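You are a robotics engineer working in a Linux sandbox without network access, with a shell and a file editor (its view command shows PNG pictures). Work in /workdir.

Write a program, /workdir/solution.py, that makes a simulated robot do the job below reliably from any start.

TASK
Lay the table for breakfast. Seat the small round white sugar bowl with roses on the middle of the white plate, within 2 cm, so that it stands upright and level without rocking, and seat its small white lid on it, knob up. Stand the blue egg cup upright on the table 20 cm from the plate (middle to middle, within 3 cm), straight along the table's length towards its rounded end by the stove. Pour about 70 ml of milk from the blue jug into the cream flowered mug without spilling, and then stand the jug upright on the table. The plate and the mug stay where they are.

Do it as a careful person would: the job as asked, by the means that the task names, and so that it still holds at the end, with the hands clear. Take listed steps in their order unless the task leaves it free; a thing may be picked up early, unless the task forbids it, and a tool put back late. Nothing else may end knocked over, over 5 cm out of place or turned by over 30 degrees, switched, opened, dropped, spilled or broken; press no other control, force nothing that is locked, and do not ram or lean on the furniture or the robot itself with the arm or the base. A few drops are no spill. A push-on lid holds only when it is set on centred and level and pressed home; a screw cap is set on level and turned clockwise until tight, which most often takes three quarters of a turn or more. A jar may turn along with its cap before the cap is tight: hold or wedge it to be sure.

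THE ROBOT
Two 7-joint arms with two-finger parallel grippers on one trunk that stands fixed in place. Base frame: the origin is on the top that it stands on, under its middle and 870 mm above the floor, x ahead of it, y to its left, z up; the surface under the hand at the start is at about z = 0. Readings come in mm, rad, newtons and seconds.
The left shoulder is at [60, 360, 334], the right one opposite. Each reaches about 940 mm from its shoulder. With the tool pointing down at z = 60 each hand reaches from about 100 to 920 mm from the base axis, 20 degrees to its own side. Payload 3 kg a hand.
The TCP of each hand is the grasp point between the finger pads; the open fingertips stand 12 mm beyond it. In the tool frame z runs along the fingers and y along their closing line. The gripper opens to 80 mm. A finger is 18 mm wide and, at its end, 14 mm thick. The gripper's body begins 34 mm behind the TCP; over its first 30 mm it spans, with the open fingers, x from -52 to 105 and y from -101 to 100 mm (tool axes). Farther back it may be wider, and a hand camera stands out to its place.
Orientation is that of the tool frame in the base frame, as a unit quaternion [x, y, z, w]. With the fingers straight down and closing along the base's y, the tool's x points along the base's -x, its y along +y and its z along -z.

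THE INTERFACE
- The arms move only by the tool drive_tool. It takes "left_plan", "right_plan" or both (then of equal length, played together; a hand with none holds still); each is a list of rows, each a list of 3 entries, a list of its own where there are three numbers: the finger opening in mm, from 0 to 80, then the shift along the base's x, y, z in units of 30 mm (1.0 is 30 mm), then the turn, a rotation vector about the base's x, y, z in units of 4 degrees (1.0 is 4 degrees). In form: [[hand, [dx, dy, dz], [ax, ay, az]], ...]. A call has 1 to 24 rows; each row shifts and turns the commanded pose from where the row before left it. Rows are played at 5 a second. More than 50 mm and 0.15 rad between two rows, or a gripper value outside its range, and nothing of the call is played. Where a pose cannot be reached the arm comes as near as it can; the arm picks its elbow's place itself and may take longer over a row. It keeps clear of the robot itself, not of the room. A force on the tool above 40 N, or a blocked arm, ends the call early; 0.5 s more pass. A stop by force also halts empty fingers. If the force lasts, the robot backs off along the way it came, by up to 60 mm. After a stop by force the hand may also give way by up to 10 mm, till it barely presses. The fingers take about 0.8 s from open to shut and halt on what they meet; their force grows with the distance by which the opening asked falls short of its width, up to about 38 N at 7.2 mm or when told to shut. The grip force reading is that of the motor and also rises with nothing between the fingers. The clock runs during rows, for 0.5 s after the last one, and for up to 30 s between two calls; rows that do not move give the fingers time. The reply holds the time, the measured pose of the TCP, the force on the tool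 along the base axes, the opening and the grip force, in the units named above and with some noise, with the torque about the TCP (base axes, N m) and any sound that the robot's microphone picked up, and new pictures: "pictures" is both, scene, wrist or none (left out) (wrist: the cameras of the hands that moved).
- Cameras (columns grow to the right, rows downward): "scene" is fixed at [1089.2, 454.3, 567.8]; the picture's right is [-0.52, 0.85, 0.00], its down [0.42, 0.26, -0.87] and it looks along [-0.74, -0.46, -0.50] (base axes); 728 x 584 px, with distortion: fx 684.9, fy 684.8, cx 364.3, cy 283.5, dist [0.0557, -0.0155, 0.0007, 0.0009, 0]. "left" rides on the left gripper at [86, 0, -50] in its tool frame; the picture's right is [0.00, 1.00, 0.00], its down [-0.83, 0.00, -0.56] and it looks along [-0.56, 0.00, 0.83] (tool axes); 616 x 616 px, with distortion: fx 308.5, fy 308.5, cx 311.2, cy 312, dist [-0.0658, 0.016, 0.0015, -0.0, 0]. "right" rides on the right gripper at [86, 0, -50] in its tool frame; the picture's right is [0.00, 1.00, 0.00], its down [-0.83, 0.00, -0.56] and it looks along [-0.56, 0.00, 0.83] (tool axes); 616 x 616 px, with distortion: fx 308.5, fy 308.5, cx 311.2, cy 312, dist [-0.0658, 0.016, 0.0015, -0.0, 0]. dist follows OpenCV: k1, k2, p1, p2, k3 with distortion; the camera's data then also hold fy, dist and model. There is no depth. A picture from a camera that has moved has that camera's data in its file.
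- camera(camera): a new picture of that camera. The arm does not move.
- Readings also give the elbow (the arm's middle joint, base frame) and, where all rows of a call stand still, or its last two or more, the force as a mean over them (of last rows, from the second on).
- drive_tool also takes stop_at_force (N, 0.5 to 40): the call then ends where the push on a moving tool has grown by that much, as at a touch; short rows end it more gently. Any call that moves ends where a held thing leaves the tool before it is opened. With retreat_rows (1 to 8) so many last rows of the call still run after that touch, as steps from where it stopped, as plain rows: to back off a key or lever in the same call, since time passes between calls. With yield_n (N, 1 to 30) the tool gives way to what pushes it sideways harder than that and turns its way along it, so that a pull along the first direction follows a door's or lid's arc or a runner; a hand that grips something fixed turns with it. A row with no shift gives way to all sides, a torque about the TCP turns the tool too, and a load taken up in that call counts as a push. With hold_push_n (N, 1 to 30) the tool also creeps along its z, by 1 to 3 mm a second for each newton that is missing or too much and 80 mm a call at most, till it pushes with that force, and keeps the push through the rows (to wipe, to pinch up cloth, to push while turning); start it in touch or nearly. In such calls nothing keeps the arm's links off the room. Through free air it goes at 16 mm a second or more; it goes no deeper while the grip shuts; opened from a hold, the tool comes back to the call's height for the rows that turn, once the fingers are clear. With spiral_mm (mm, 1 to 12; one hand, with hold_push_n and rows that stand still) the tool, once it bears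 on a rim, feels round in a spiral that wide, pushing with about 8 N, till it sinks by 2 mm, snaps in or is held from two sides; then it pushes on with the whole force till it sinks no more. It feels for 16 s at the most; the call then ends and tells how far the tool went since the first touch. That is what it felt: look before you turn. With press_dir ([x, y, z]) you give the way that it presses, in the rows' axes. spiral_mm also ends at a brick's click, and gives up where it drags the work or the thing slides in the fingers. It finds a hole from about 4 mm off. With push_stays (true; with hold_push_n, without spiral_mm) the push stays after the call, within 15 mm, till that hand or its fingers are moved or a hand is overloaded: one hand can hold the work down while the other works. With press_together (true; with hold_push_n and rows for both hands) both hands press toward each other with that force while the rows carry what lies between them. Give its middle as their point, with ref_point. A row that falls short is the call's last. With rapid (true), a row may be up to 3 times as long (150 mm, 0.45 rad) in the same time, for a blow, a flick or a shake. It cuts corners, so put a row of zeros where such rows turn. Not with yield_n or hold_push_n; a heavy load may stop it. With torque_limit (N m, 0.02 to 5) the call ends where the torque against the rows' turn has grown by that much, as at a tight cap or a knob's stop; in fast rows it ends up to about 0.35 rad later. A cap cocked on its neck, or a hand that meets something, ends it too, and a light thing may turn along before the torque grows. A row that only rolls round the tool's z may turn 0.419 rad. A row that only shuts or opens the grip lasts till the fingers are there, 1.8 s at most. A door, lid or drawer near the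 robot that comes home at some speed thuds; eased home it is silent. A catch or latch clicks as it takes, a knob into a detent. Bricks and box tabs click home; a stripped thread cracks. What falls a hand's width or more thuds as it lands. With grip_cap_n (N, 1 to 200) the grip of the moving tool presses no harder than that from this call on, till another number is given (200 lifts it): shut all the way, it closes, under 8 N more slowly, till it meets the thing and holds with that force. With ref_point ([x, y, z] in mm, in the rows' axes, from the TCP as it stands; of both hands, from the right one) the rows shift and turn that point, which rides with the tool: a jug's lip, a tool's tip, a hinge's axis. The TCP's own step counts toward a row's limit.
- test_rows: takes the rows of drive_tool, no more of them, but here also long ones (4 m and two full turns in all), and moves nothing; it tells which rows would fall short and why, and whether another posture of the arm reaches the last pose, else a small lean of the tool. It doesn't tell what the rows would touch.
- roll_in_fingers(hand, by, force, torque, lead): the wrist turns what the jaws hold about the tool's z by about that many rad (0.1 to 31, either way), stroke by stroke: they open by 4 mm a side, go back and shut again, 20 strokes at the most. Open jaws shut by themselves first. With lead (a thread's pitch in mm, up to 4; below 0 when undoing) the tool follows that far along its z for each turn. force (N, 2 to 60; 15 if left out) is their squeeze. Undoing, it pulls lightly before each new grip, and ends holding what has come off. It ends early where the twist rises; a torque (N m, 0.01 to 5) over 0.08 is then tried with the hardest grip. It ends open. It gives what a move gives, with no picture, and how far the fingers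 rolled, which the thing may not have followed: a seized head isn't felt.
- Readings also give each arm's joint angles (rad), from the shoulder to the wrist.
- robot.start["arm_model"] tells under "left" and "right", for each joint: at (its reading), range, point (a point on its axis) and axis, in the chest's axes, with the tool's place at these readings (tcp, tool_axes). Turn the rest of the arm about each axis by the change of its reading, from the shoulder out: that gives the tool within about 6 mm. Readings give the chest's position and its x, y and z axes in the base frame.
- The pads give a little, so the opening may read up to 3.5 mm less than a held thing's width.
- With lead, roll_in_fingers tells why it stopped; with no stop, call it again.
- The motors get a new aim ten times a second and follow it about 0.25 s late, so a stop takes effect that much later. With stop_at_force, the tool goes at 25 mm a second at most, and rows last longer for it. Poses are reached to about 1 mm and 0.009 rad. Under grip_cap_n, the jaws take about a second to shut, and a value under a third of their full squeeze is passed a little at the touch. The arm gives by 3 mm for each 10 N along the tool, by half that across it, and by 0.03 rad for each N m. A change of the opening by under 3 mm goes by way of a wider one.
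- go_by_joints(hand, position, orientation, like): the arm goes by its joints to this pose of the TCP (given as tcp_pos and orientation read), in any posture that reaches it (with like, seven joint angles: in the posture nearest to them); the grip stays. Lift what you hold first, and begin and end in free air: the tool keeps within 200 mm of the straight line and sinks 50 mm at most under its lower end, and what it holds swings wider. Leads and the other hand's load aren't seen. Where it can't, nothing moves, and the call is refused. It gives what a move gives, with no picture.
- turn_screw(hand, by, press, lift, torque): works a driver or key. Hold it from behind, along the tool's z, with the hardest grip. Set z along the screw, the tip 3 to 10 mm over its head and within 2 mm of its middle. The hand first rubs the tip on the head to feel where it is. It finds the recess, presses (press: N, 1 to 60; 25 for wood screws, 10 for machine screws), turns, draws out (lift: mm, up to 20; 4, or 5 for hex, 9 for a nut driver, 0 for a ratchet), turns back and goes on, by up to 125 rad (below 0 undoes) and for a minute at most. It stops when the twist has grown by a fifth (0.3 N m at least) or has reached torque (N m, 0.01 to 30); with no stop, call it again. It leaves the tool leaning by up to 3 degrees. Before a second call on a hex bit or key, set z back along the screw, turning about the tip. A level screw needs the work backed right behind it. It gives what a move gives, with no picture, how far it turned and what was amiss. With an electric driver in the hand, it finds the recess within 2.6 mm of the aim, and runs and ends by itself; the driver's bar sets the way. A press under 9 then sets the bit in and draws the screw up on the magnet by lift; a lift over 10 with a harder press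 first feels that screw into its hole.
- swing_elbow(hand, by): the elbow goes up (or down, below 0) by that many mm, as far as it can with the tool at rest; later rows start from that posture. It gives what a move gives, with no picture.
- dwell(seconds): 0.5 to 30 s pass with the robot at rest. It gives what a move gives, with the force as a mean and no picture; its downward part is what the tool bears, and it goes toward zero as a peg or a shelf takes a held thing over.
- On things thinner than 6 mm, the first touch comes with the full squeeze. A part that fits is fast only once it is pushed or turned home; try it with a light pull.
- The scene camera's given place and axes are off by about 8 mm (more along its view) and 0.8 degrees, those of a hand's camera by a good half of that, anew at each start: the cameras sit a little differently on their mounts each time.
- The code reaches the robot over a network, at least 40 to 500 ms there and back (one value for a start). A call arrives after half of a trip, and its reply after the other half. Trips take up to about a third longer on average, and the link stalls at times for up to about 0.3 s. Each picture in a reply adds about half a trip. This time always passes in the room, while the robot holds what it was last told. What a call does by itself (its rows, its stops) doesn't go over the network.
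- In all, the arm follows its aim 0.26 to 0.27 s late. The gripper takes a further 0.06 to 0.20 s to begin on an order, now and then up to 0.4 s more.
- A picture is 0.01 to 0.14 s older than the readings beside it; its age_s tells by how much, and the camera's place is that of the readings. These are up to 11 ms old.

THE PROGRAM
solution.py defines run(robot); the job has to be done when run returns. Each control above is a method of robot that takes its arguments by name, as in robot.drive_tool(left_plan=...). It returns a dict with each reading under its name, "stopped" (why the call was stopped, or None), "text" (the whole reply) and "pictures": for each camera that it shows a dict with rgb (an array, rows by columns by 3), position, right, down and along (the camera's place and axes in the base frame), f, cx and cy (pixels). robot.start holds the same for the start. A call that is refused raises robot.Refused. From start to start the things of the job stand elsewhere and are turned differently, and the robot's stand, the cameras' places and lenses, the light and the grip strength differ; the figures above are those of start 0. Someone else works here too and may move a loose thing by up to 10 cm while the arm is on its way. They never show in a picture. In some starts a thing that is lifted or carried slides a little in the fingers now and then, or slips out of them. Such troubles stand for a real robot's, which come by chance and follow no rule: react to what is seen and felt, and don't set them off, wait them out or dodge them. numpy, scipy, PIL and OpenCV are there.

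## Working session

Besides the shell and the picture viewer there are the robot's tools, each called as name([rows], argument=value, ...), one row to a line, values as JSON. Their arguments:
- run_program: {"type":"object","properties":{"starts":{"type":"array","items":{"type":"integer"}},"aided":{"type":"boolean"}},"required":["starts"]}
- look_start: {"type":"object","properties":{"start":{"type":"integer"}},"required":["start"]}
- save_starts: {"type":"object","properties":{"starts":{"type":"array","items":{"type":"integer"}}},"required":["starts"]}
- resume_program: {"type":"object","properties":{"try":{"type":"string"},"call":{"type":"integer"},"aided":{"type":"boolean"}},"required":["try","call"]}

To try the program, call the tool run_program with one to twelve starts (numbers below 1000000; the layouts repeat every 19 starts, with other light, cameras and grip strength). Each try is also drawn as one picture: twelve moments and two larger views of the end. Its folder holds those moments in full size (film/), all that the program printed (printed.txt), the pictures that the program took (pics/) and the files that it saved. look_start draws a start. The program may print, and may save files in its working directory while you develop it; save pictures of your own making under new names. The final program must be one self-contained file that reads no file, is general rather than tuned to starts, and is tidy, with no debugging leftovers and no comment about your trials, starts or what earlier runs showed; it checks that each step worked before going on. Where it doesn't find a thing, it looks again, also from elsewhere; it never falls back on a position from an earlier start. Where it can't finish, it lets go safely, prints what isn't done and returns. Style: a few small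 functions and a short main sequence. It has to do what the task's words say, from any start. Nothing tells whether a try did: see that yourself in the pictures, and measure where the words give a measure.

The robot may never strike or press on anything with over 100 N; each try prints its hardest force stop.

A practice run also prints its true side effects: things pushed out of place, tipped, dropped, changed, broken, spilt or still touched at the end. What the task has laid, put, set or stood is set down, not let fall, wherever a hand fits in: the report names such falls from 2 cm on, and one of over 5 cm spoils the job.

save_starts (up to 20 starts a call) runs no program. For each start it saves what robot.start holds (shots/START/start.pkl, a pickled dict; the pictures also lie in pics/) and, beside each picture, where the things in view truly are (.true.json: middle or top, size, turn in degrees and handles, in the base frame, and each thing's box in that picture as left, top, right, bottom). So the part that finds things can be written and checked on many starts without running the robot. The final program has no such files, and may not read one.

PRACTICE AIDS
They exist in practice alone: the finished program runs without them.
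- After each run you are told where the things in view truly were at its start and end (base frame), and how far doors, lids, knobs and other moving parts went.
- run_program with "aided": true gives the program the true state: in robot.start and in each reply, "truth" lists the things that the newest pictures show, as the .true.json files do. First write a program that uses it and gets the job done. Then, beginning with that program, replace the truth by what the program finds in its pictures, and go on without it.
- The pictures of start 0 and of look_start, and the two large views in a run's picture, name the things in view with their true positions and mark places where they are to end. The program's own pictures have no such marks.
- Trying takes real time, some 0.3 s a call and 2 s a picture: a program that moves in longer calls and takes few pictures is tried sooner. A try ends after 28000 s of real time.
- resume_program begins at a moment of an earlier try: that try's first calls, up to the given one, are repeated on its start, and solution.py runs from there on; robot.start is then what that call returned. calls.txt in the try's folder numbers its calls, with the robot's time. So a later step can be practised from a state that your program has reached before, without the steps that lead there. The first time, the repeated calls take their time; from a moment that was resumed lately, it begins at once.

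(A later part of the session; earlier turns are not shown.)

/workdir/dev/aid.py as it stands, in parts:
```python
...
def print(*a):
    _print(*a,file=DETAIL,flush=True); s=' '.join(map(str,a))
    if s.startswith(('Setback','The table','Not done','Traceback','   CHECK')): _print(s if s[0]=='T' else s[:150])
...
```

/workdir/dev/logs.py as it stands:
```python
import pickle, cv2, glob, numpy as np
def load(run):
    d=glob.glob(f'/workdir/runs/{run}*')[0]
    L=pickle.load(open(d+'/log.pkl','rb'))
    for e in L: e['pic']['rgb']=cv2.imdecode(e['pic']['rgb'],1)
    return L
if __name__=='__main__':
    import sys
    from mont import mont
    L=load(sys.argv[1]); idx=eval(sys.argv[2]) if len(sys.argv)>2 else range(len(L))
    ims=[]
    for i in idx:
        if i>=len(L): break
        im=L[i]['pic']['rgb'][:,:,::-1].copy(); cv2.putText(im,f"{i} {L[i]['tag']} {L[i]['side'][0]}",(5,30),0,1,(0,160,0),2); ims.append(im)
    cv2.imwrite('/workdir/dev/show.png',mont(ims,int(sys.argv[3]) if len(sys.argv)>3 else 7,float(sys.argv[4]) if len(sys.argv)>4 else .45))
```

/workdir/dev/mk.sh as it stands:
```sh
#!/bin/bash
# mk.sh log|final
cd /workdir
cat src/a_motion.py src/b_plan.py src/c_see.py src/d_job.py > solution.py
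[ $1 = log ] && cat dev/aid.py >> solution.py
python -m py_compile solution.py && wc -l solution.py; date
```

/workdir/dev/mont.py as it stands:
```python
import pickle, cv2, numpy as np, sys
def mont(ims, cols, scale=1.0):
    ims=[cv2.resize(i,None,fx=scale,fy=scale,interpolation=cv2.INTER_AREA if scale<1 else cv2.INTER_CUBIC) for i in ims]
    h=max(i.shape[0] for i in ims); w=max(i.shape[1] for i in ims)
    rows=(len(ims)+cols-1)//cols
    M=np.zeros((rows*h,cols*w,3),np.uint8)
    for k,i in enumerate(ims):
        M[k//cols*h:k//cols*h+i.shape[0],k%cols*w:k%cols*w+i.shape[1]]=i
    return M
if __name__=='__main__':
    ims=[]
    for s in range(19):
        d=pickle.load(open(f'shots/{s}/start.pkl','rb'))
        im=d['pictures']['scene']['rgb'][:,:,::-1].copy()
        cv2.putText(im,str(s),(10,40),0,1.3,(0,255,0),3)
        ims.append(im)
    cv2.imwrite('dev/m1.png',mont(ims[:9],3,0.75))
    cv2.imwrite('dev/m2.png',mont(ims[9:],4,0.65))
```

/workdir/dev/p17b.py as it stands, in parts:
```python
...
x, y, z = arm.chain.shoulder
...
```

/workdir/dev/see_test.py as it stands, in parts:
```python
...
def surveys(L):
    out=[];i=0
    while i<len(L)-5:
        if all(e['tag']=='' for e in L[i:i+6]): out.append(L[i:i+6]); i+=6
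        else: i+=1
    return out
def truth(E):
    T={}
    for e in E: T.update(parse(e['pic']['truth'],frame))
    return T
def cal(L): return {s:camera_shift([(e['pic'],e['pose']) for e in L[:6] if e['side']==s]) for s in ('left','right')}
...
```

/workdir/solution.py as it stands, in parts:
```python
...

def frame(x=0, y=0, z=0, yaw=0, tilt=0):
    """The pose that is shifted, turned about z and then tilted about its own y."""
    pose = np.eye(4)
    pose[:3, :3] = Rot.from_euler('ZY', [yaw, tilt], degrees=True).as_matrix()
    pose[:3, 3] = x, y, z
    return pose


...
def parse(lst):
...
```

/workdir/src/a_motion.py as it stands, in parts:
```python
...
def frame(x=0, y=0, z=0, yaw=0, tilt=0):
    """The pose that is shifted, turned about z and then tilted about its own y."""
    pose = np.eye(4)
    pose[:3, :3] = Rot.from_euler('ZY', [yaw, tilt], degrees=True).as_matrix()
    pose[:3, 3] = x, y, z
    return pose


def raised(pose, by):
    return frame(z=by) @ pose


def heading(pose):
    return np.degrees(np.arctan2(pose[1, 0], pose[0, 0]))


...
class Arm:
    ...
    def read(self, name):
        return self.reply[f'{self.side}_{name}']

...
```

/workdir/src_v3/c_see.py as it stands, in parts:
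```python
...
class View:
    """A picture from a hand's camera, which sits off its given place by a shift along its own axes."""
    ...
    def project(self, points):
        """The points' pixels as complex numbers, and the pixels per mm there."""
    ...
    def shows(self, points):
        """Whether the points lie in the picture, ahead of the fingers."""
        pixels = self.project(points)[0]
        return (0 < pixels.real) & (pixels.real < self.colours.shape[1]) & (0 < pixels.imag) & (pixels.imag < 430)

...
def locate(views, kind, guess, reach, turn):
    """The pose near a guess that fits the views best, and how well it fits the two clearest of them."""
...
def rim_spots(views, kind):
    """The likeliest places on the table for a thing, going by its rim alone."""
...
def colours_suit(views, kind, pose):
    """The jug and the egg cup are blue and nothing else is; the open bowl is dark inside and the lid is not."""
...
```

View /workdir/runs/034_start70/film.png

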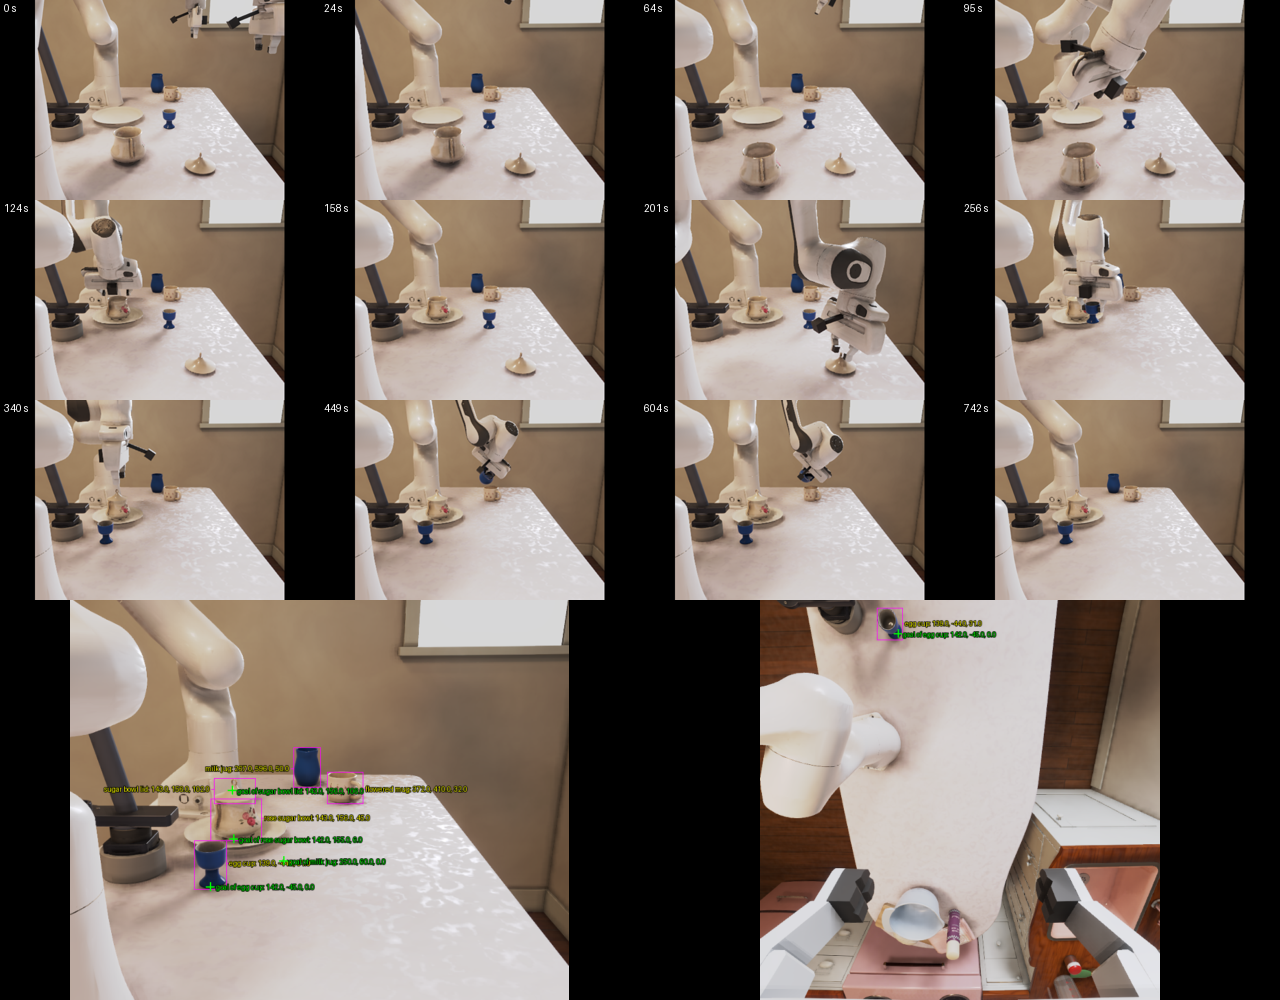

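```bash
cd /workdir; cat dev/common.py; cat dev/see_test.py
```

```text
import sys; sys.path.insert(0,'/workdir/dev')
exec(''.join(open(f'/workdir/src/{n}.py').read() for n in ('a_motion','b_plan','c_see')))
import logs, lay, pickle, glob
from mont import mont
def truth(e): return lay.parse(e['pic']['truth'] or [],frame)
def draw(im,v,pieces,P,c,k=2):
    (a,s),(b,_)=(v.project(placed(x,P[None])) for x in pieces[:2])
    q=(a+b)/2+1j*(b-a)/abs(b-a)*pieces[2]*s
    for p in q[0]: cv2.circle(im,(int((p.real+.5)*k),int((p.imag+.5)*k)),1,c,-1)
def crop(e,v,at,half,k,items):
    im=cv2.resize(e['pic']['rgb'][:,:,::-1].copy(),None,fx=k,fy=k,interpolation=cv2.INTER_CUBIC)
    for pieces,P,c in items: draw(im,v,pieces,P,c,k)
    p=v.project(np.array(at))[0]; return cv2.getRectSubPix(im,(2*half*k,2*half*k),(float(p.real*k),float(p.imag*k)))
import sys,glob,pickle,json,time; sys.path.insert(0,'dev')
exec(open('src/a_motion.py').read()+open('src/b_plan.py').read()+open('src/c_see.py').read())
from logs import load
from lay import parse
np.set_printoptions(precision=1,suppress=True,linewidth=200)
def surveys(L):
    out=[];i=0
    while i<len(L)-5:
        if all(e['tag']=='' for e in L[i:i+6]): out.append(L[i:i+6]); i+=6
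        else: i+=1
    return out
def truth(E):
    T={}
    for e in E: T.update(parse(e['pic']['truth'],frame))
    return T
def cal(L): return {s:camera_shift([(e['pic'],e['pose']) for e in L[:6] if e['side']==s]) for s in ('left','right')}
if __name__=='__main__':
  _s=sightings; ALL=[]
  def sightings(*a):
      r=list(_s(*a)); ALL.extend(r); return r
  for run in sys.argv[1:]:
    L=load(run); S=cal(L); SV=surveys(L); print(run,S['left'],S['right'])
    for E in [SV[0],SV[-1]][:len(SV)]:
        T=truth(E); tab=T.pop('table'); V=[View(e['pic'],S[e['side']]) for e in E]; t=time.time(); ALL.clear(); F=find_things(V); out=[]
        for k in T:
            if k not in F: out.append(f'{k} MISSING'); continue
            d=np.linalg.norm((F[k]-T[k])[:3,3]); m=180 if k=='bowl' else 360; dy=(heading(F[k])-heading(T[k])+m/2)%m-m/2
            s=max([s for s,kk,P in ALL if P is F[k]]+[0]); f=max([s for s,kk,P in ALL if kk.split()[-1]==k and np.hypot(*(P-T[k])[:2,3])>30]+[0])
            out.append(f"{k} {s:.2f}/{f:.2f} d{d:.0f}"+(' WRONG' if d>10 else '')+(f' y{dy:.0f}' if k in TURNS else ''))
        end=find_square_end(V); sg=-np.sign(tab[0,0])
        print('  ',' | '.join(sorted(out)),'| end',end and (round(np.degrees(np.arctan2(end[0][1]*sg,end[0][0]))),round(end[1]-sg*tab[1,3])),round(time.time()-t),'s',flush=True)
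```

```bash
cd /workdir; cat > dev/t10.py <<'EOF'
import sys; sys.path.insert(0,'dev')
sys.argv=['x']
exec(open('dev/see_test.py').read().split("if __name__")[0])
L=load('034_start70'); S=cal(L); SV=surveys(L)
for E in SV[-2:]:
    T=truth(E); V=[View(e['pic'],S[e['side']]) for e in E]
    print('true',T['jug'][:3,3],heading(T['jug']))
    for spot in rim_spots(V,'jug'):
        g=frame(*spot); seen=[v for v in V if v.shows(raised(g,50)[:3,3])]
        if len(seen)>1:
            P,s=locate(seen,'jug',g,(8,8,0),180); print(spot,len(seen),round(s,2),P[:3,3],round(heading(P)),colours_suit(seen,'jug',P))
        else: print(spot,len(seen))
    print([ (bool(v.shows(raised(T['jug'],50)[:3,3])), np.round(v.project(raised(T['jug'],50)[:3,3])[0])) for v in V])
EOF
python dev/t10.py; python dev/logs.py 034_start70 "range(39,45)" 3 0.7
```

```text
true [268. 577.   0.] -87.00000000000001
[356 412] 3 0.65 [356.6 415.8   0. ] 131 False
[274 556] 3 0.46 [275.1 552.5   0. ] 72 True
[164 -64] 4 0.33 [164.6 -63.8   0. ] 43 True
[48 -2] 6 0.32 [49.4 -3.3  0. ] 18 False
[46 56] 4 0.37 [52.6 53.7  0. ] 1 False
[(True, np.complex128(340+319j)), (True, np.complex128(429+221j)), (True, np.complex128(608+226j)), (False, np.complex128(278-212j)), (False, np.complex128(835+248j)), (False, np.complex128(782+229j))]
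true [268. 577.   0.] -87.00000000000001
[270 574] 3 0.72 [268.6 577.4   0. ] -84 True
[356 414] 3 0.6 [354.3 413.5   0. ] 134 False
[162 -66] 4 0.36 [165.5 -64.1   0. ] 45 True
[44  0] 6 0.45 [37.7 -0.4  0. ] 33 False
[170 -12] 5 0.3 [168.7 -11.2   0. ] 81 True
[(True, np.complex128(341+320j)), (True, np.complex128(406+256j)), (True, np.complex128(583+257j)), (False, np.complex128(279-212j)), (False, np.complex128(838+271j)), (False, np.complex128(792+263j))]
```

View /workdir/dev/show.png

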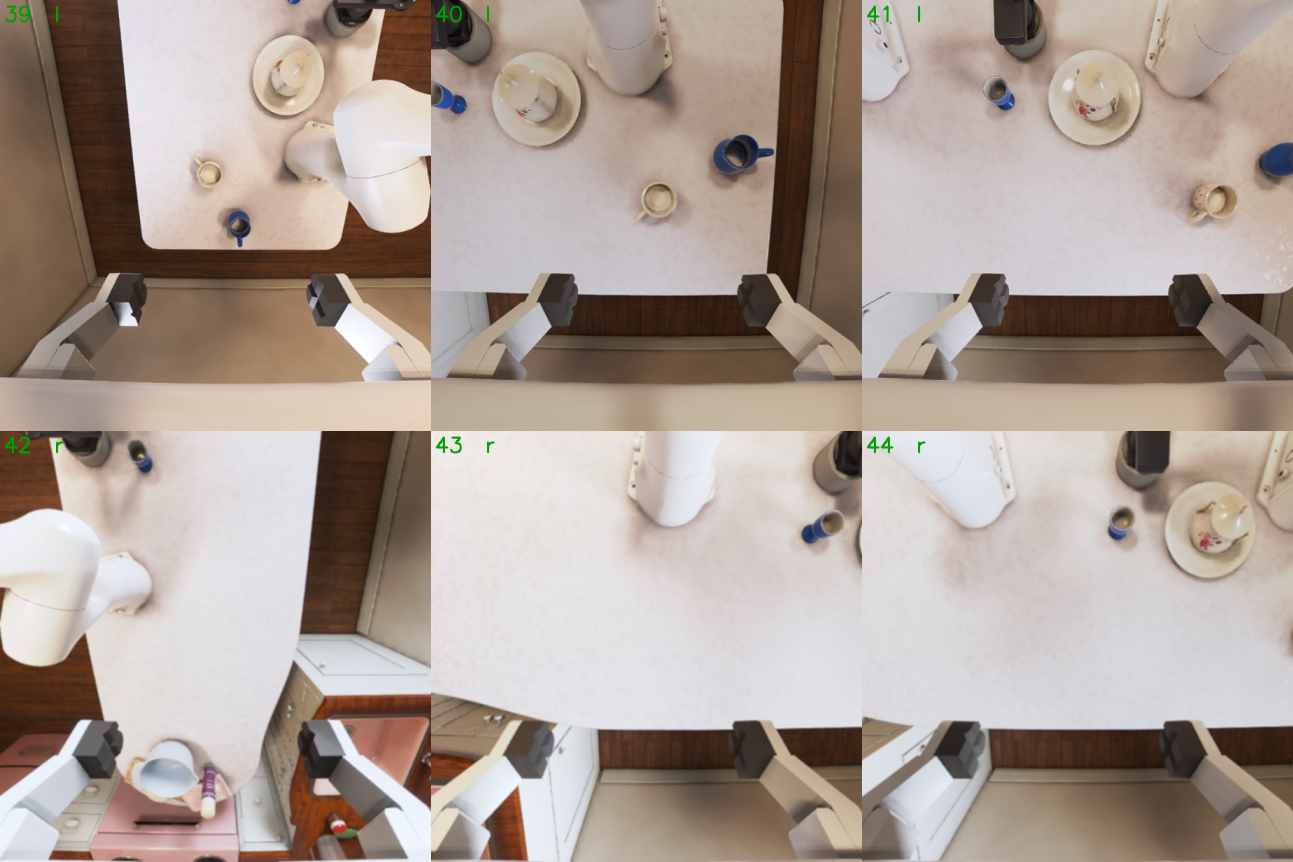

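```bash
cd /workdir; dev/mk.sh final; grep -n -i -E "truth|pickle|open\(|debug|trial|run0|start [0-9]" solution.py; awk 'length>120' solution.py | wc -l; python -m pyflakes solution.py 2>&1 | head; grep -n -B3 -A1 -E "^(def|class) " solution.py | awk 'BEGIN{p=""}{print}' | grep -c . ; python - <<'EOF'
import re
s=open('/workdir/solution.py').read()
print([s[m.end():m.end()+30] for m in re.finditer(r'\n\n\n\n',s)], repr(s[-60:]))
EOF
```

```text
848 solution.py
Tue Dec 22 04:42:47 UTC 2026
503:        trials = shift + shifted(frame(), [reach] * 3, step)[:, :3, 3] * (1, 1, 1.6)
506:            poses = np.tile(tool, (len(trials), 1, 1))
507:            poses[:, :3, 3] -= trials @ view.axes
509:        shift = trials[scores.argmax()]
0
python3.13: No module named pyflakes
215
['def grasps(hold):\n    """The w', 'def circle(radius, z, spout=0)', "# What a hand holds, the tool'"] "ep in STEPS if not table.is_done(step)) or 'the last look')\n"
```

```bash
cd /workdir; python - <<'EOF'
import re
heads={'b_plan':'# ---- Planning: grasps, routes and the room that they leave ----',
       'c_see':'# ---- Seeing: outlines of the things, matched to the edges in the hand cameras\' pictures ----',
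       'd_job':'# ---- The job ----'}
for n in ('a_motion','b_plan','c_see','d_job'):
    p=f'src/{n}.py'; s=open(p).read().strip('\n')+'\n'
    if n in heads: s='\n\n'+heads[n]+'\n\n'+s
    if n=='c_see': s=s.replace('trials','shifts')
    if n=='a_motion': s=s.replace("\n\ndef frame(","\n\n# ---- Moving: poses, kinematics and the arms ----\n\ndef frame(")
    open(p,'w').write(s)
EOF
dev/mk.sh final; python - <<'EOF'
import re,ast
s=open('/workdir/solution.py').read()
print([s[m.end():m.end()+30] for m in re.finditer(r'\n\n\n\n',s)])
t=ast.parse(s)
names=[n.name for n in ast.walk(t) if isinstance(n,(ast.FunctionDef,ast.ClassDef))]
names+=[x.id for n in t.body if isinstance(n,ast.Assign) for tg in n.targets for x in ast.walk(tg) if isinstance(x,ast.Name)]
print('used once:',[n for n in names if len(re.findall(r'\b'+n+r'\b',s))<2])
print('longest:',sorted([(n.end_lineno-n.lineno+1,n.name) for n in ast.walk(t) if isinstance(n,ast.FunctionDef)])[-6:])
EOF
grep -n -A14 "^def camera_shift" solution.py; grep -n -B2 -A2 "^# ----" solution.py
```

```text
853 solution.py
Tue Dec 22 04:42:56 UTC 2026
[]
used once: ['run']
longest: [(15, 'rim_spots'), (16, 'solve'), (18, 'run'), (19, 'take_jug_to_mug'), (21, 'ease'), (23, 'put')]
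503:def camera_shift(shots):
504-    """How a camera sits off its given place, from where the open finger pads show in (picture, tool pose) pairs."""
505-    views, shift = [(View(picture, np.zeros(3)), tool) for picture, tool in shots], np.zeros(3)
506-    for reach, step in ((16, 0.7), (1, 0.15)):
507-        shifts = shift + shifted(frame(), [reach] * 3, step)[:, :3, 3] * (1, 1, 1.6)
508-        scores = 0
509-        for view, tool in views:
510-            poses = np.tile(tool, (len(shifts), 1, 1))
511-            poses[:, :3, 3] -= shifts @ view.axes
512-            scores += view.support(PADS, poses)
513-        shift = shifts[scores.argmax()]
514-    return shift
515-
516-
517-def locate(views, kind, guess, reach, turn):
41-
42-
43:# ---- Moving: poses, kinematics and the arms ----
44-
45-def frame(x=0, y=0, z=0, yaw=0, tilt=0):
--
250-
251-
252:# ---- Planning: grasps, routes and the room that they leave ----
253-
254-def grasps(hold):
--
375-
376-
377:# ---- Seeing: outlines of the things, matched to the edges in the hand cameras' pictures ----
378-
379-def circle(radius, z, spout=0):
--
602-
603-
604:# ---- The job ----
605-
606-# What a hand holds, the tool's pose where it took it, and the ways that lead back there.
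```

run_program(starts=[100,101,102,103,104,105,106,107,108,109,110,111])

```text
start 100: the program ran to its end; ended at 598 s after 171 calls; force stops 0; side effects: none; picture: runs/035_start100/film.png
truly, at the start (base frame, mm): rose sugar bowl middle [403.0, -288.0, 39.0], turned -71.0 degrees; side plate top [291.0, 164.0, 6.0], turned -180.0 degrees; sugar bowl lid middle [350.0, -141.0, 21.0], turned 82.0 degrees; egg cup middle [440.0, 152.0, 31.0], turned -1.0 degrees; work table top [250.0, 60.0, 0.0], turned -180.0 degrees; milk jug middle [298.0, 515.0, 50.0], turned -51.0 degrees; flowered mug middle [555.0, 400.0, 32.0], turned 72.0 degrees
truly, at the end (base frame, mm): rose sugar bowl middle [290.0, 164.0, 45.0], turned -71.0 degrees; sugar bowl lid middle [291.0, 164.0, 102.0], turned 85.0 degrees; egg cup middle [291.0, -36.0, 31.0], turned -1.0 degrees; work table top [250.0, 60.0, 0.0], turned -180.0 degrees; milk jug middle [291.0, 509.0, 50.0], turned -46.0 degrees; flowered mug middle [555.0, 400.0, 32.0], turned 72.0 degrees
Setback: the right arm stopped: stopped in row 10 (right hand): the held thing left the tool; the commanded pose is now the measured one.
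The table is laid.

start 101: the program ran to its end; ended at 510 s after 145 calls; force stops 0; side effects: none; picture: runs/035_start101/film.png
truly, at the start (base frame, mm): rose sugar bowl middle [244.0, 457.0, 39.0], turned -124.0 degrees; side plate top [478.0, -44.0, 6.0], turned 0.0 degrees; sugar bowl lid middle [407.0, 341.0, 21.0], turned 103.0 degrees; egg cup middle [335.0, -42.0, 31.0], turned 170.0 degrees; work table top [250.0, -10.0, 0.0], turned 0.0 degrees; milk jug middle [509.0, -324.0, 50.0], turned 145.0 degrees; flowered mug middle [256.0, -389.0, 32.0], turned -125.0 degrees; side plate middle [478.0, -44.0, 10.0], turned 0.0 degrees
truly, at the end (base frame, mm): rose sugar bowl middle [477.0, -45.0, 45.0], turned -123.0 degrees; side plate top [478.0, -44.0, 6.0], turned 0.0 degrees; sugar bowl lid middle [478.0, -46.0, 102.0], turned 103.0 degrees; egg cup middle [474.0, 155.0, 31.0], turned 169.0 degrees; work table top [250.0, -10.0, 0.0], turned 0.0 degrees; milk jug middle [510.0, -322.0, 50.0], turned 144.0 degrees; flowered mug middle [256.0, -389.0, 32.0], turned -125.0 degrees
The table is laid.

start 102: the program ran to its end; ended at 407 s after 140 calls; force stops 0; side effects: none; picture: runs/035_start102/film.png
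truly, at the start (base frame, mm): rose sugar bowl middle [270.0, -344.0, 39.0], turned -22.0 degrees; side plate top [285.0, -140.0, 6.0], turned -180.0 degrees; sugar bowl lid middle [387.0, -477.0, 21.0], turned -176.0 degrees; egg cup middle [522.0, -292.0, 31.0], turned 102.0 degrees; work table top [250.0, 60.0, 0.0], turned -180.0 degrees; milk jug middle [322.0, 239.0, 50.0], turned -25.0 degrees; flowered mug middle [416.0, 74.0, 32.0], turned -48.0 degrees; side plate middle [285.0, -140.0, 10.0], turned -180.0 degrees
truly, at the end (base frame, mm): rose sugar bowl middle [285.0, -138.0, 45.0], turned -23.0 degrees; side plate top [285.0, -140.0, 6.0], turned -180.0 degrees; sugar bowl lid middle [285.0, -138.0, 102.0], turned 180.0 degrees; egg cup middle [288.0, -339.0, 31.0], turned 102.0 degrees; work table top [250.0, 60.0, 0.0], turned -180.0 degrees; milk jug middle [315.0, 234.0, 50.0], turned -25.0 degrees; flowered mug middle [416.0, 74.0, 32.0], turned -48.0 degrees
The table is laid.

start 103: the program ran to its end; ended at 556 s after 186 calls; force stops 0; side effects: none; picture: runs/035_start103/film.png
truly, at the start (base frame, mm): rose sugar bowl middle [445.0, 408.0, 39.0], turned -69.0 degrees; side plate top [465.0, -78.0, 6.0], turned 0.0 degrees; sugar bowl lid middle [301.0, -60.0, 21.0], turned -100.0 degrees; egg cup middle [205.0, -40.0, 31.0], turned -111.0 degrees; work table top [250.0, -110.0, 0.0], turned 0.0 degrees; milk jug middle [311.0, -420.0, 50.0], turned 16.0 degrees; flowered mug middle [305.0, -245.0, 32.0], turned 161.0 degrees; side plate middle [465.0, -78.0, 10.0], turned 0.0 degrees
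truly, at the end (base frame, mm): rose sugar bowl middle [465.0, -79.0, 45.0], turned -65.0 degrees; sugar bowl lid middle [465.0, -80.0, 102.0], turned -90.0 degrees; egg cup middle [464.0, 124.0, 31.0], turned -171.0 degrees; work table top [250.0, -110.0, 0.0], turned 0.0 degrees; milk jug middle [310.0, -416.0, 50.0], turned 13.0 degrees; flowered mug middle [305.0, -245.0, 32.0], turned 161.0 degrees
Setback: the left arm stopped: stopped in row 11 (left hand): the held thing left the tool; the commanded pose is now the measured one.
Setback: the lid is not where it was.
The table is laid.

start 104: the program ran to its end; ended at 565 s after 167 calls; force stops 0; side effects: none; picture: runs/035_start104/film.png
truly, at the start (base frame, mm): rose sugar bowl middle [230.0, -595.0, 39.0], turned 16.0 degrees; side plate top [294.0, -339.0, 6.0], turned -180.0 degrees; sugar bowl lid middle [549.0, -503.0, 21.0], turned 122.0 degrees; egg cup middle [412.0, -76.0, 31.0], turned -78.0 degrees; work table top [250.0, -190.0, 0.0], turned -180.0 degrees; milk jug middle [176.0, 63.0, 50.0], turned 15.0 degrees; flowered mug middle [549.0, -35.0, 32.0], turned 113.0 degrees; side plate middle [294.0, -339.0, 10.0], turned -180.0 degrees
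truly, at the end (base frame, mm): rose sugar bowl middle [293.0, -339.0, 45.0], turned 23.0 degrees; side plate top [294.0, -339.0, 6.0], turned -180.0 degrees; sugar bowl lid middle [293.0, -340.0, 102.0], turned 119.0 degrees; egg cup middle [290.0, -535.0, 31.0], turned -78.0 degrees; work table top [250.0, -190.0, 0.0], turned -180.0 degrees; milk jug middle [178.0, 50.0, 50.0], turned 23.0 degrees; flowered mug middle [549.0, -35.0, 32.0], turned 113.0 degrees
Setback: the lid is not where it was.
The table is laid.

start 105: the program ran to its end; ended at 504 s after 143 calls; force stops 0; side effects: none; picture: runs/035_start105/film.png
truly, at the start (base frame, mm): rose sugar bowl middle [93.0, -196.0, 39.0], turned -142.0 degrees; side plate top [291.0, 54.0, 6.0], turned -180.0 degrees; sugar bowl lid middle [386.0, -328.0, 21.0], turned -105.0 degrees; egg cup middle [542.0, -71.0, 31.0], turned -52.0 degrees; work table top [250.0, 110.0, 0.0], turned -180.0 degrees; milk jug middle [439.0, 403.0, 50.0], turned 100.0 degrees; flowered mug middle [553.0, 142.0, 32.0], turned -36.0 degrees
truly, at the end (base frame, mm): rose sugar bowl middle [292.0, 54.0, 45.0], turned -144.0 degrees; sugar bowl lid middle [290.0, 54.0, 102.0], turned -105.0 degrees; egg cup middle [295.0, -147.0, 31.0], turned -52.0 degrees; work table top [250.0, 110.0, 0.0], turned -180.0 degrees; milk jug middle [437.0, 401.0, 50.0], turned 95.0 degrees; flowered mug middle [553.0, 142.0, 32.0], turned -36.0 degrees
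The table is laid.

start 106: the program ran to its end; ended at 501 s after 145 calls; force stops 0; side effects: none; picture: runs/035_start106/film.png
truly, at the start (base frame, mm): rose sugar bowl middle [277.0, 82.0, 39.0], turned -40.0 degrees; side plate top [321.0, 367.0, 6.0], turned 180.0 degrees; sugar bowl lid middle [417.0, -224.0, 21.0], turned -3.0 degrees; egg cup middle [507.0, 151.0, 31.0], turned -159.0 degrees; milk jug middle [298.0, 657.0, 50.0], turned -156.0 degrees; flowered mug middle [478.0, 559.0, 32.0], turned -139.0 degrees; side plate middle [321.0, 367.0, 10.0], turned 180.0 degrees
truly, at the end (base frame, mm): rose sugar bowl middle [321.0, 365.0, 45.0], turned -39.0 degrees; side plate top [321.0, 367.0, 6.0], turned 180.0 degrees; sugar bowl lid middle [320.0, 364.0, 102.0], turned 0.0 degrees; egg cup middle [320.0, 167.0, 31.0], turned -160.0 degrees; work table top [250.0, 60.0, 0.0], turned 180.0 degrees; milk jug middle [300.0, 657.0, 50.0], turned -155.0 degrees; flowered mug middle [478.0, 559.0, 32.0], turned -139.0 degrees
The table is laid.

start 107: the program ran to its end; ended at 515 s after 161 calls; force stops 0; side effects: none; picture: runs/035_start107/film.png
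truly, at the start (base frame, mm): rose sugar bowl middle [503.0, -465.0, 39.0], turned 173.0 degrees; side plate top [236.0, -31.0, 6.0], turned 180.0 degrees; sugar bowl lid middle [517.0, -345.0, 21.0], turned 71.0 degrees; egg cup middle [434.0, -117.0, 31.0], turned 82.0 degrees; work table top [200.0, -40.0, 0.0], turned 180.0 degrees; milk jug middle [284.0, 426.0, 50.0], turned 114.0 degrees; flowered mug middle [486.0, 105.0, 32.0], turned -151.0 degrees
truly, at the end (base frame, mm): rose sugar bowl middle [237.0, -30.0, 45.0], turned 175.0 degrees; sugar bowl lid middle [236.0, -30.0, 102.0], turned 120.0 degrees; egg cup middle [236.0, -230.0, 31.0], turned 82.0 degrees; work table top [200.0, -40.0, 0.0], turned 180.0 degrees; milk jug middle [357.0, 338.0, 50.0], turned 137.0 degrees; flowered mug middle [486.0, 105.0, 32.0], turned -151.0 degrees
The table is laid.

start 108: the program ran to its end; ended at 494 s after 141 calls; force stops 0; side effects: none; picture: runs/035_start108/film.png
truly, at the start (base frame, mm): rose sugar bowl middle [224.0, -146.0, 39.0], turned 110.0 degrees; side plate top [142.0, 155.0, 6.0], turned -180.0 degrees; sugar bowl lid middle [417.0, -189.0, 21.0], turned 71.0 degrees; egg cup middle [343.0, 76.0, 31.0], turned 46.0 degrees; work table top [250.0, 60.0, 0.0], turned -180.0 degrees; milk jug middle [283.0, 602.0, 50.0], turned 105.0 degrees; flowered mug middle [372.0, 410.0, 32.0], turned -49.0 degrees
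truly, at the end (base frame, mm): rose sugar bowl middle [140.0, 155.0, 45.0], turned 49.0 degrees; sugar bowl lid middle [139.0, 154.0, 102.0], turned 70.0 degrees; egg cup middle [140.0, -47.0, 31.0], turned 45.0 degrees; work table top [250.0, 60.0, 0.0], turned -180.0 degrees; milk jug middle [279.0, 594.0, 50.0], turned 98.0 degrees; flowered mug middle [372.0, 410.0, 32.0], turned -49.0 degrees
The table is laid.

start 109: the program ran to its end; ended at 500 s after 159 calls; force stops 0; side effects: none; picture: runs/035_start109/film.png
truly, at the start (base frame, mm): rose sugar bowl middle [339.0, -373.0, 39.0], turned -150.0 degrees; side plate top [177.0, -27.0, 6.0], turned 180.0 degrees; sugar bowl lid middle [286.0, -237.0, 21.0], turned 154.0 degrees; egg cup middle [391.0, -74.0, 31.0], turned 111.0 degrees; work table top [200.0, -40.0, 0.0], turned 180.0 degrees; milk jug middle [18.0, 215.0, 50.0], turned -133.0 degrees; flowered mug middle [393.0, 184.0, 32.0], turned -48.0 degrees
truly, at the end (base frame, mm): rose sugar bowl middle [180.0, -26.0, 45.0], turned -147.0 degrees; sugar bowl lid middle [180.0, -26.0, 102.0], turned 180.0 degrees; egg cup middle [183.0, -227.0, 31.0], turned 111.0 degrees; work table top [200.0, -40.0, 0.0], turned 180.0 degrees; milk jug middle [473.0, -219.0, 50.0], turned -104.0 degrees; flowered mug middle [393.0, 184.0, 32.0], turned -48.0 degrees
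The table is laid.

start 110: the program ran to its end; ended at 507 s after 168 calls; force stops 0; side effects: none; picture: runs/035_start110/film.png
truly, at the start (base frame, mm): rose sugar bowl middle [511.0, 414.0, 39.0], turned 88.0 degrees; side plate top [408.0, 2.0, 6.0], turned 0.0 degrees; sugar bowl lid middle [333.0, 335.0, 21.0], turned 107.0 degrees; egg cup middle [256.0, 135.0, 31.0], turned 64.0 degrees; work table top [250.0, 90.0, 0.0], turned 0.0 degrees; milk jug middle [403.0, -385.0, 50.0], turned -6.0 degrees; flowered mug middle [183.0, -5.0, 32.0], turned 36.0 degrees; side plate middle [408.0, 2.0, 10.0], turned 0.0 degrees
truly, at the end (base frame, mm): rose sugar bowl middle [409.0, 0.0, 45.0], turned 84.0 degrees; sugar bowl lid middle [409.0, 0.0, 102.0], turned 112.0 degrees; egg cup middle [408.0, 201.0, 31.0], turned 75.0 degrees; work table top [250.0, 90.0, 0.0], turned 0.0 degrees; milk jug middle [403.0, -381.0, 50.0], turned -6.0 degrees; flowered mug middle [183.0, -5.0, 32.0], turned 36.0 degrees
Setback: the right arm stopped: stopped in row 12 (right hand): the held thing left the tool; the commanded pose is now the measured one.
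The table is laid.

start 111: the program ran to its end; ended at 410 s after 135 calls; force stops 0; side effects: none; picture: runs/035_start111/film.png
truly, at the start (base frame, mm): rose sugar bowl middle [366.0, -626.0, 39.0], turned -79.0 degrees; side plate top [279.0, -115.0, 6.0], turned 180.0 degrees; sugar bowl lid middle [348.0, -440.0, 21.0], turned 164.0 degrees; egg cup middle [464.0, -263.0, 31.0], turned -5.0 degrees; work table top [250.0, -190.0, 0.0], turned 180.0 degrees; milk jug middle [199.0, 193.0, 50.0], turned 34.0 degrees; flowered mug middle [558.0, 110.0, 32.0], turned 68.0 degrees
truly, at the end (base frame, mm): rose sugar bowl middle [279.0, -115.0, 45.0], turned -82.0 degrees; sugar bowl lid middle [281.0, -116.0, 102.0], turned 164.0 degrees; egg cup middle [277.0, -315.0, 31.0], turned -6.0 degrees; work table top [250.0, -190.0, 0.0], turned 180.0 degrees; milk jug middle [199.0, 196.0, 50.0], turned 34.0 degrees; flowered mug middle [558.0, 110.0, 32.0], turned 68.0 degrees
The table is laid.
```

```bash
cd /workdir; cp solution.py dev/solution_final1.py; ls runs/035_start111 runs/035_start111/film runs/035_start111/pics | head -70; grep -n dwell runs/035_start111/calls.txt | cut -c1-250; tail -3 runs/035_start111/calls.txt | cut -c1-300; cat runs/035_start111/printed.txt
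```

```text
runs/035_start111:
calls.txt
film
film.png
pics
printed.txt
solution.py

runs/035_start111/film:
00_0s.png
01_19s.png
02_58s.png
03_69s.png
04_87s.png
05_112s.png
06_134s.png
07_170s.png
08_231s.png
09_278s.png
10_365s.png
11_410s.png

runs/035_start111/pics:
000_left.json
000_left.png
000_right.json
000_right.png
000_scene.json
000_scene.png
004_left.json
004_left.png
006_left.json
006_left.png
009_left.json
009_left.png
011_right.json
011_right.png
014_right.json
014_right.png
016_right.json
016_right.png
025_right.json
025_right.png
037_right.json
037_right.png
045_right.json
045_right.png
056_left.json
056_left.png
066_left.json
066_left.png
073_left.json
073_left.png
083_left.json
083_left.png
094_left.json
094_left.png
103_right.json
103_right.png
108_right.json
108_right.png
115_right.json
115_right.png
117_right.json
117_right.png
153_left.json
153_left.png
155_left.json
155_left.png
157_left.json
87:87 231.4 s dwell
88:88 262.0 s dwell
95:95 278.1 s dwell
97:97 283.4 s dwell
99:99 288.6 s dwell
101:101 293.8 s dwell
103:103 299.0 s dwell
104:104 329.6 s dwell
106:106 334.7 s dwell
107:107 365.2 s dwell
133 407.0 s go_by_joints
134 407.1 s camera
135 409.6 s go_by_joints
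The table is laid.
```

View /workdir/runs/035_start111/film.png

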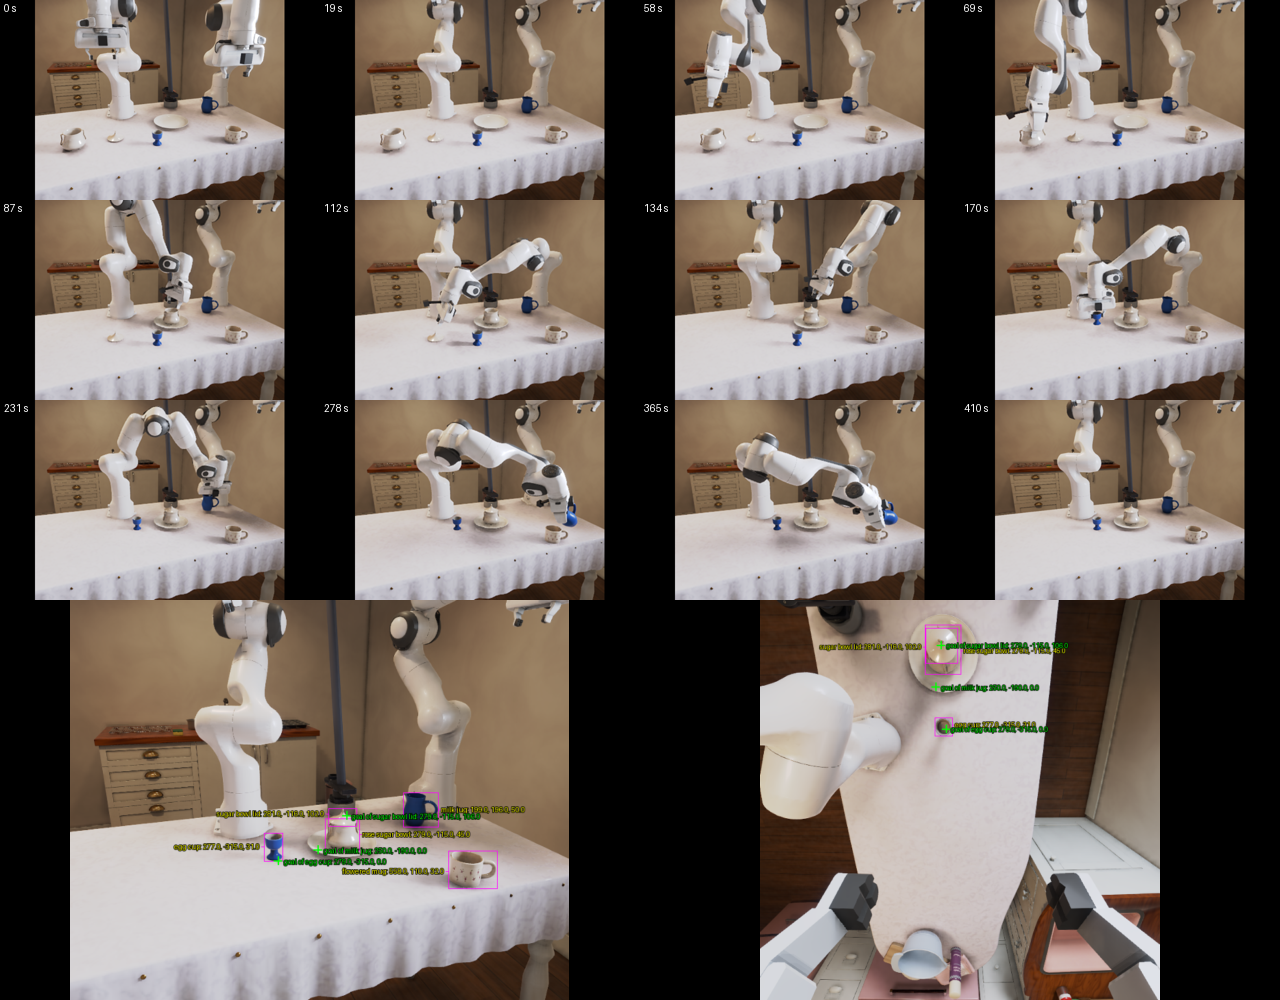

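```bash
cd /workdir; for d in runs/03[0-4]_*; do f=$d/detail.txt; [ -f $f ] || f=$d/printed.txt; echo -n "${d#runs/} "; grep -E "poured|CHECK" $f | sed -E 's/ +poured ([-0-9]+) tool tilt ([0-9.]+)/\1@\2/; s/ +CHECK full ([0-9.]+) end ([0-9.]+) -> /| \1 \2 /' | tr '\n' ' '; echo; done
```

```text
030_start21 
030_start29 
030_start33 
031_start38 
031_start39 
031_start41 
031_start42 
031_start43 
032_start46 -11@40.4 1@43.9 20@47.8 21@51.8 55@55.4 55@57.3 69@58.9 | 3.550 2.883 68.8 ml 
032_start47 20@40.9 -2@44.6 13@48.3 15@52.3 43@55.8 65@59.4 69@60.2 | 3.615 2.967 60.5 ml 
032_start49 -0@39.7 -7@43.2 8@47.2 16@50.5 47@54.8 58@57.8 67@59.5 66@60.0 72@61.2 | 3.560 2.790 78.0 ml 
032_start50 1@40.9 8@44.8 2@48.2 28@52.3 27@55.8 70@59.9 | 3.585 2.880 69.1 ml 
032_start51 -1@40.6 1@44.1 12@48.6 26@51.4 58@55.8 53@57.3 72@59.6 | 3.545 2.867 70.4 ml 
032_start53 -2@41.3 -4@44.8 5@47.9 26@52.2 64@56.2 65@56.9 68@57.6 64@57.9 72@59.3 | 3.595 2.870 70.1 ml 
032_start54 12@41.1 -11@44.9 10@48.4 18@52.4 56@56.1 66@58.0 63@58.3 71@59.7 | 3.550 2.853 71.7 ml 
032_start56 -17@42.7 -4@46.4 5@50.2 10@54.2 42@57.7 63@61.4 65@62.4 72@62.9 | 3.550 2.827 74.4 ml 
033_start57 -8@41.0 -3@44.5 19@48.5 30@52.1 59@55.9 62@57.4 68@58.5 | 3.590 2.920 65.1 ml 
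033_start59 -8@41.3 -5@44.9 19@48.6 35@52.6 53@56.1 62@58.4 64@59.7 65@60.6 70@60.9 | 3.595 2.880 69.1 ml 
033_start61 -4@41.7 7@45.0 22@49.2 30@52.4 54@56.6 65@58.8 67@59.3 68@60.0 | 3.600 2.900 67.1 ml 
033_start63 3@41.5 0@44.9 8@48.5 35@52.4 58@56.5 61@57.6 65@58.8 65@59.7 73@60.8 | 3.580 2.860 71.1 ml 
033_start64 0@41.6 11@45.3 -7@49.1 21@52.6 50@56.7 64@58.9 68@59.6 | 3.550 2.840 73.1 ml 
033_start67 15@40.8 -2@44.4 -7@48.7 10@52.0 23@55.7 52@60.0 65@62.0 69@63.0 | 3.570 2.850 72.1 ml 
033_start69 -3@41.8 0@45.2 13@49.0 12@52.5 52@56.9 54@58.8 65@61.1 70@61.8 | 3.595 2.940 63.2 ml 
033_start70 1@39.7 -9@43.2 19@47.0 18@50.9 55@54.6 60@56.6 72@58.0 | 3.570 2.900 67.1 ml 
033_start71 12@41.7 -1@45.1 13@49.1 39@52.9 59@56.2 64@58.1 69@58.6 | 3.600 2.935 63.7 ml 
033_start72 12@41.5 -4@45.3 24@48.9 14@52.7 57@56.6 63@58.2 67@59.4 69@60.0 | 3.565 2.905 66.6 ml 
033_start74 3@40.7 7@43.9 12@48.0 26@52.0 51@55.5 66@57.9 63@58.8 70@59.5 | 3.570 2.855 71.6 ml 
033_start75 0@41.5 -13@45.2 0@49.3 17@52.8 52@56.4 59@58.9 70@60.4 | 3.555 2.840 73.1 ml 
034_start59 -15@41.4 1@45.4 1@49.0 21@53.0 48@56.1 66@59.7 67@60.1 69@61.2 | 3.580 2.885 68.6 ml 
034_start67 11@41.1 5@45.2 19@48.3 19@52.5 57@56.0 62@57.9 62@58.6 71@60.0 | 3.575 2.850 72.1 ml 
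034_start70 5@40.7 7@44.1 13@48.1 15@51.9 49@55.7 66@58.5 67@59.4 70@59.8 | 3.600 2.890 68.1 ml 
034_start72 -4@40.1 -2@44.0 0@47.5 30@51.5 57@55.2 55@57.0 65@58.6 69@59.8 | 3.590 2.880 69.1 ml 
034_start75 -0@41.0 -0@45.1 9@48.8 38@52.2 55@56.5 66@58.3 69@58.8 | 3.575 2.865 70.6 ml 
034_start77 -5@41.6 9@45.3 13@49.1 29@53.0 53@56.7 60@58.9 65@59.9 73@61.0 | 3.550 2.835 73.6 ml 
034_start78 14@41.4 15@45.5 13@49.1 22@53.2 57@56.4 60@58.4 67@59.7 71@60.4 | 3.605 2.895 67.6 ml 
034_start81 -1@40.8 -11@44.4 -3@48.5 29@51.8 51@55.9 65@58.3 59@59.0 71@60.3 | 3.560 2.915 65.6 ml 
```

```bash
cd /workdir; cat > dev/weigh_only.py <<'EOF'
import numpy as np
def run(robot):
    side = max(('left', 'right'), key=lambda s: -robot.start[s + '_width'])
    w = np.mean([-robot.dwell(seconds=30)[side + '_mean force'][2] for _ in range(4)])
    print(f'{side} width {robot.start[side + "_width"]} weight {w:.3f} N -> poured {(3.578 - w) / 0.0101:.1f} ml')
EOF
cp dev/weigh_only.py solution.py; for d in runs/035_*; do echo $d $(grep dwell $d/calls.txt | tail -1); done
```

```text
runs/035_start100 141 548.0 s dwell
runs/035_start101 115 456.1 s dwell
runs/035_start102 110 361.2 s dwell
runs/035_start103 156 509.8 s dwell
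runs/035_start104 135 515.2 s dwell
runs/035_start105 113 458.3 s dwell
runs/035_start106 114 454.7 s dwell
runs/035_start107 131 466.1 s dwell
runs/035_start108 111 438.3 s dwell
runs/035_start109 130 453.3 s dwell
runs/035_start110 138 460.1 s dwell
runs/035_start111 107 365.2 s dwell
```

resume_program(try="035_start111", call=107)

```text
start 111: the program ran to its end; ended at 487 s after 4 calls; force stops 0; side effects: milk jug tipped; milk jug is still touched; picture: runs/036_start111/film.png
truly, at the start (base frame, mm): rose sugar bowl middle [366.0, -626.0, 39.0], turned -79.0 degrees; side plate top [279.0, -115.0, 6.0], turned 180.0 degrees; sugar bowl lid middle [348.0, -440.0, 21.0], turned 164.0 degrees; egg cup middle [464.0, -263.0, 31.0], turned -5.0 degrees; work table top [250.0, -190.0, 0.0], turned 180.0 degrees; milk jug middle [199.0, 193.0, 50.0], turned 34.0 degrees; flowered mug middle [558.0, 110.0, 32.0], turned 68.0 degrees
truly, at the end (base frame, mm): rose sugar bowl middle [279.0, -115.0, 45.0], turned -82.0 degrees; sugar bowl lid middle [281.0, -115.0, 102.0], turned 164.0 degrees; egg cup middle [278.0, -315.0, 31.0], turned -5.0 degrees; work table top [250.0, -190.0, 0.0], turned 180.0 degrees; milk jug middle [547.0, 168.0, 132.0], turned 91.0 degrees; flowered mug middle [558.0, 110.0, 32.0], turned 68.0 degrees; side plate middle [279.0, -115.0, 10.0], turned 180.0 degrees
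right width 6.3 weight 2.900 N -> poured 67.1 ml
```

resume_program(try="035_start100", call=141)

```text
start 100: the program ran to its end; ended at 668 s after 4 calls; force stops 0; side effects: milk jug tipped; milk jug is still touched; picture: runs/037_start100/film.png
truly, at the start (base frame, mm): rose sugar bowl middle [403.0, -288.0, 39.0], turned -71.0 degrees; side plate top [291.0, 164.0, 6.0], turned -180.0 degrees; sugar bowl lid middle [350.0, -141.0, 21.0], turned 82.0 degrees; egg cup middle [440.0, 152.0, 31.0], turned -1.0 degrees; work table top [250.0, 60.0, 0.0], turned -180.0 degrees; milk jug middle [298.0, 515.0, 50.0], turned -51.0 degrees; flowered mug middle [555.0, 400.0, 32.0], turned 72.0 degrees
truly, at the end (base frame, mm): rose sugar bowl middle [291.0, 164.0, 45.0], turned -72.0 degrees; sugar bowl lid middle [289.0, 164.0, 102.0], turned 87.0 degrees; egg cup middle [292.0, -37.0, 31.0], turned -1.0 degrees; work table top [250.0, 60.0, 0.0], turned -180.0 degrees; milk jug middle [620.0, 356.0, 130.0], turned -19.0 degrees; flowered mug middle [555.0, 400.0, 32.0], turned 72.0 degrees; side plate middle [291.0, 164.0, 10.0], turned 180.0 degrees
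left width 5.9 weight 2.885 N -> poured 68.6 ml
```

resume_program(try="035_start101", call=115)

```text
start 101: the program ran to its end; ended at 575 s after 4 calls; force stops 0; side effects: milk jug tipped; milk jug is still touched; picture: runs/038_start101/film.png
truly, at the start (base frame, mm): rose sugar bowl middle [244.0, 457.0, 39.0], turned -124.0 degrees; side plate top [478.0, -44.0, 6.0], turned 0.0 degrees; sugar bowl lid middle [407.0, 341.0, 21.0], turned 103.0 degrees; egg cup middle [335.0, -42.0, 31.0], turned 170.0 degrees; work table top [250.0, -10.0, 0.0], turned 0.0 degrees; milk jug middle [509.0, -324.0, 50.0], turned 145.0 degrees; flowered mug middle [256.0, -389.0, 32.0], turned -125.0 degrees; side plate middle [478.0, -44.0, 10.0], turned 0.0 degrees
truly, at the end (base frame, mm): rose sugar bowl middle [477.0, -45.0, 45.0], turned -123.0 degrees; side plate top [478.0, -44.0, 6.0], turned 0.0 degrees; sugar bowl lid middle [477.0, -46.0, 102.0], turned 103.0 degrees; egg cup middle [475.0, 154.0, 31.0], turned 169.0 degrees; work table top [250.0, -10.0, 0.0], turned 0.0 degrees; milk jug middle [199.0, -405.0, 134.0], turned -154.0 degrees; flowered mug middle [256.0, -389.0, 32.0], turned -125.0 degrees; side plate middle [478.0, -44.0, 10.0], turned 0.0 degrees
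left width 5.9 weight 2.808 N -> poured 76.3 ml
```

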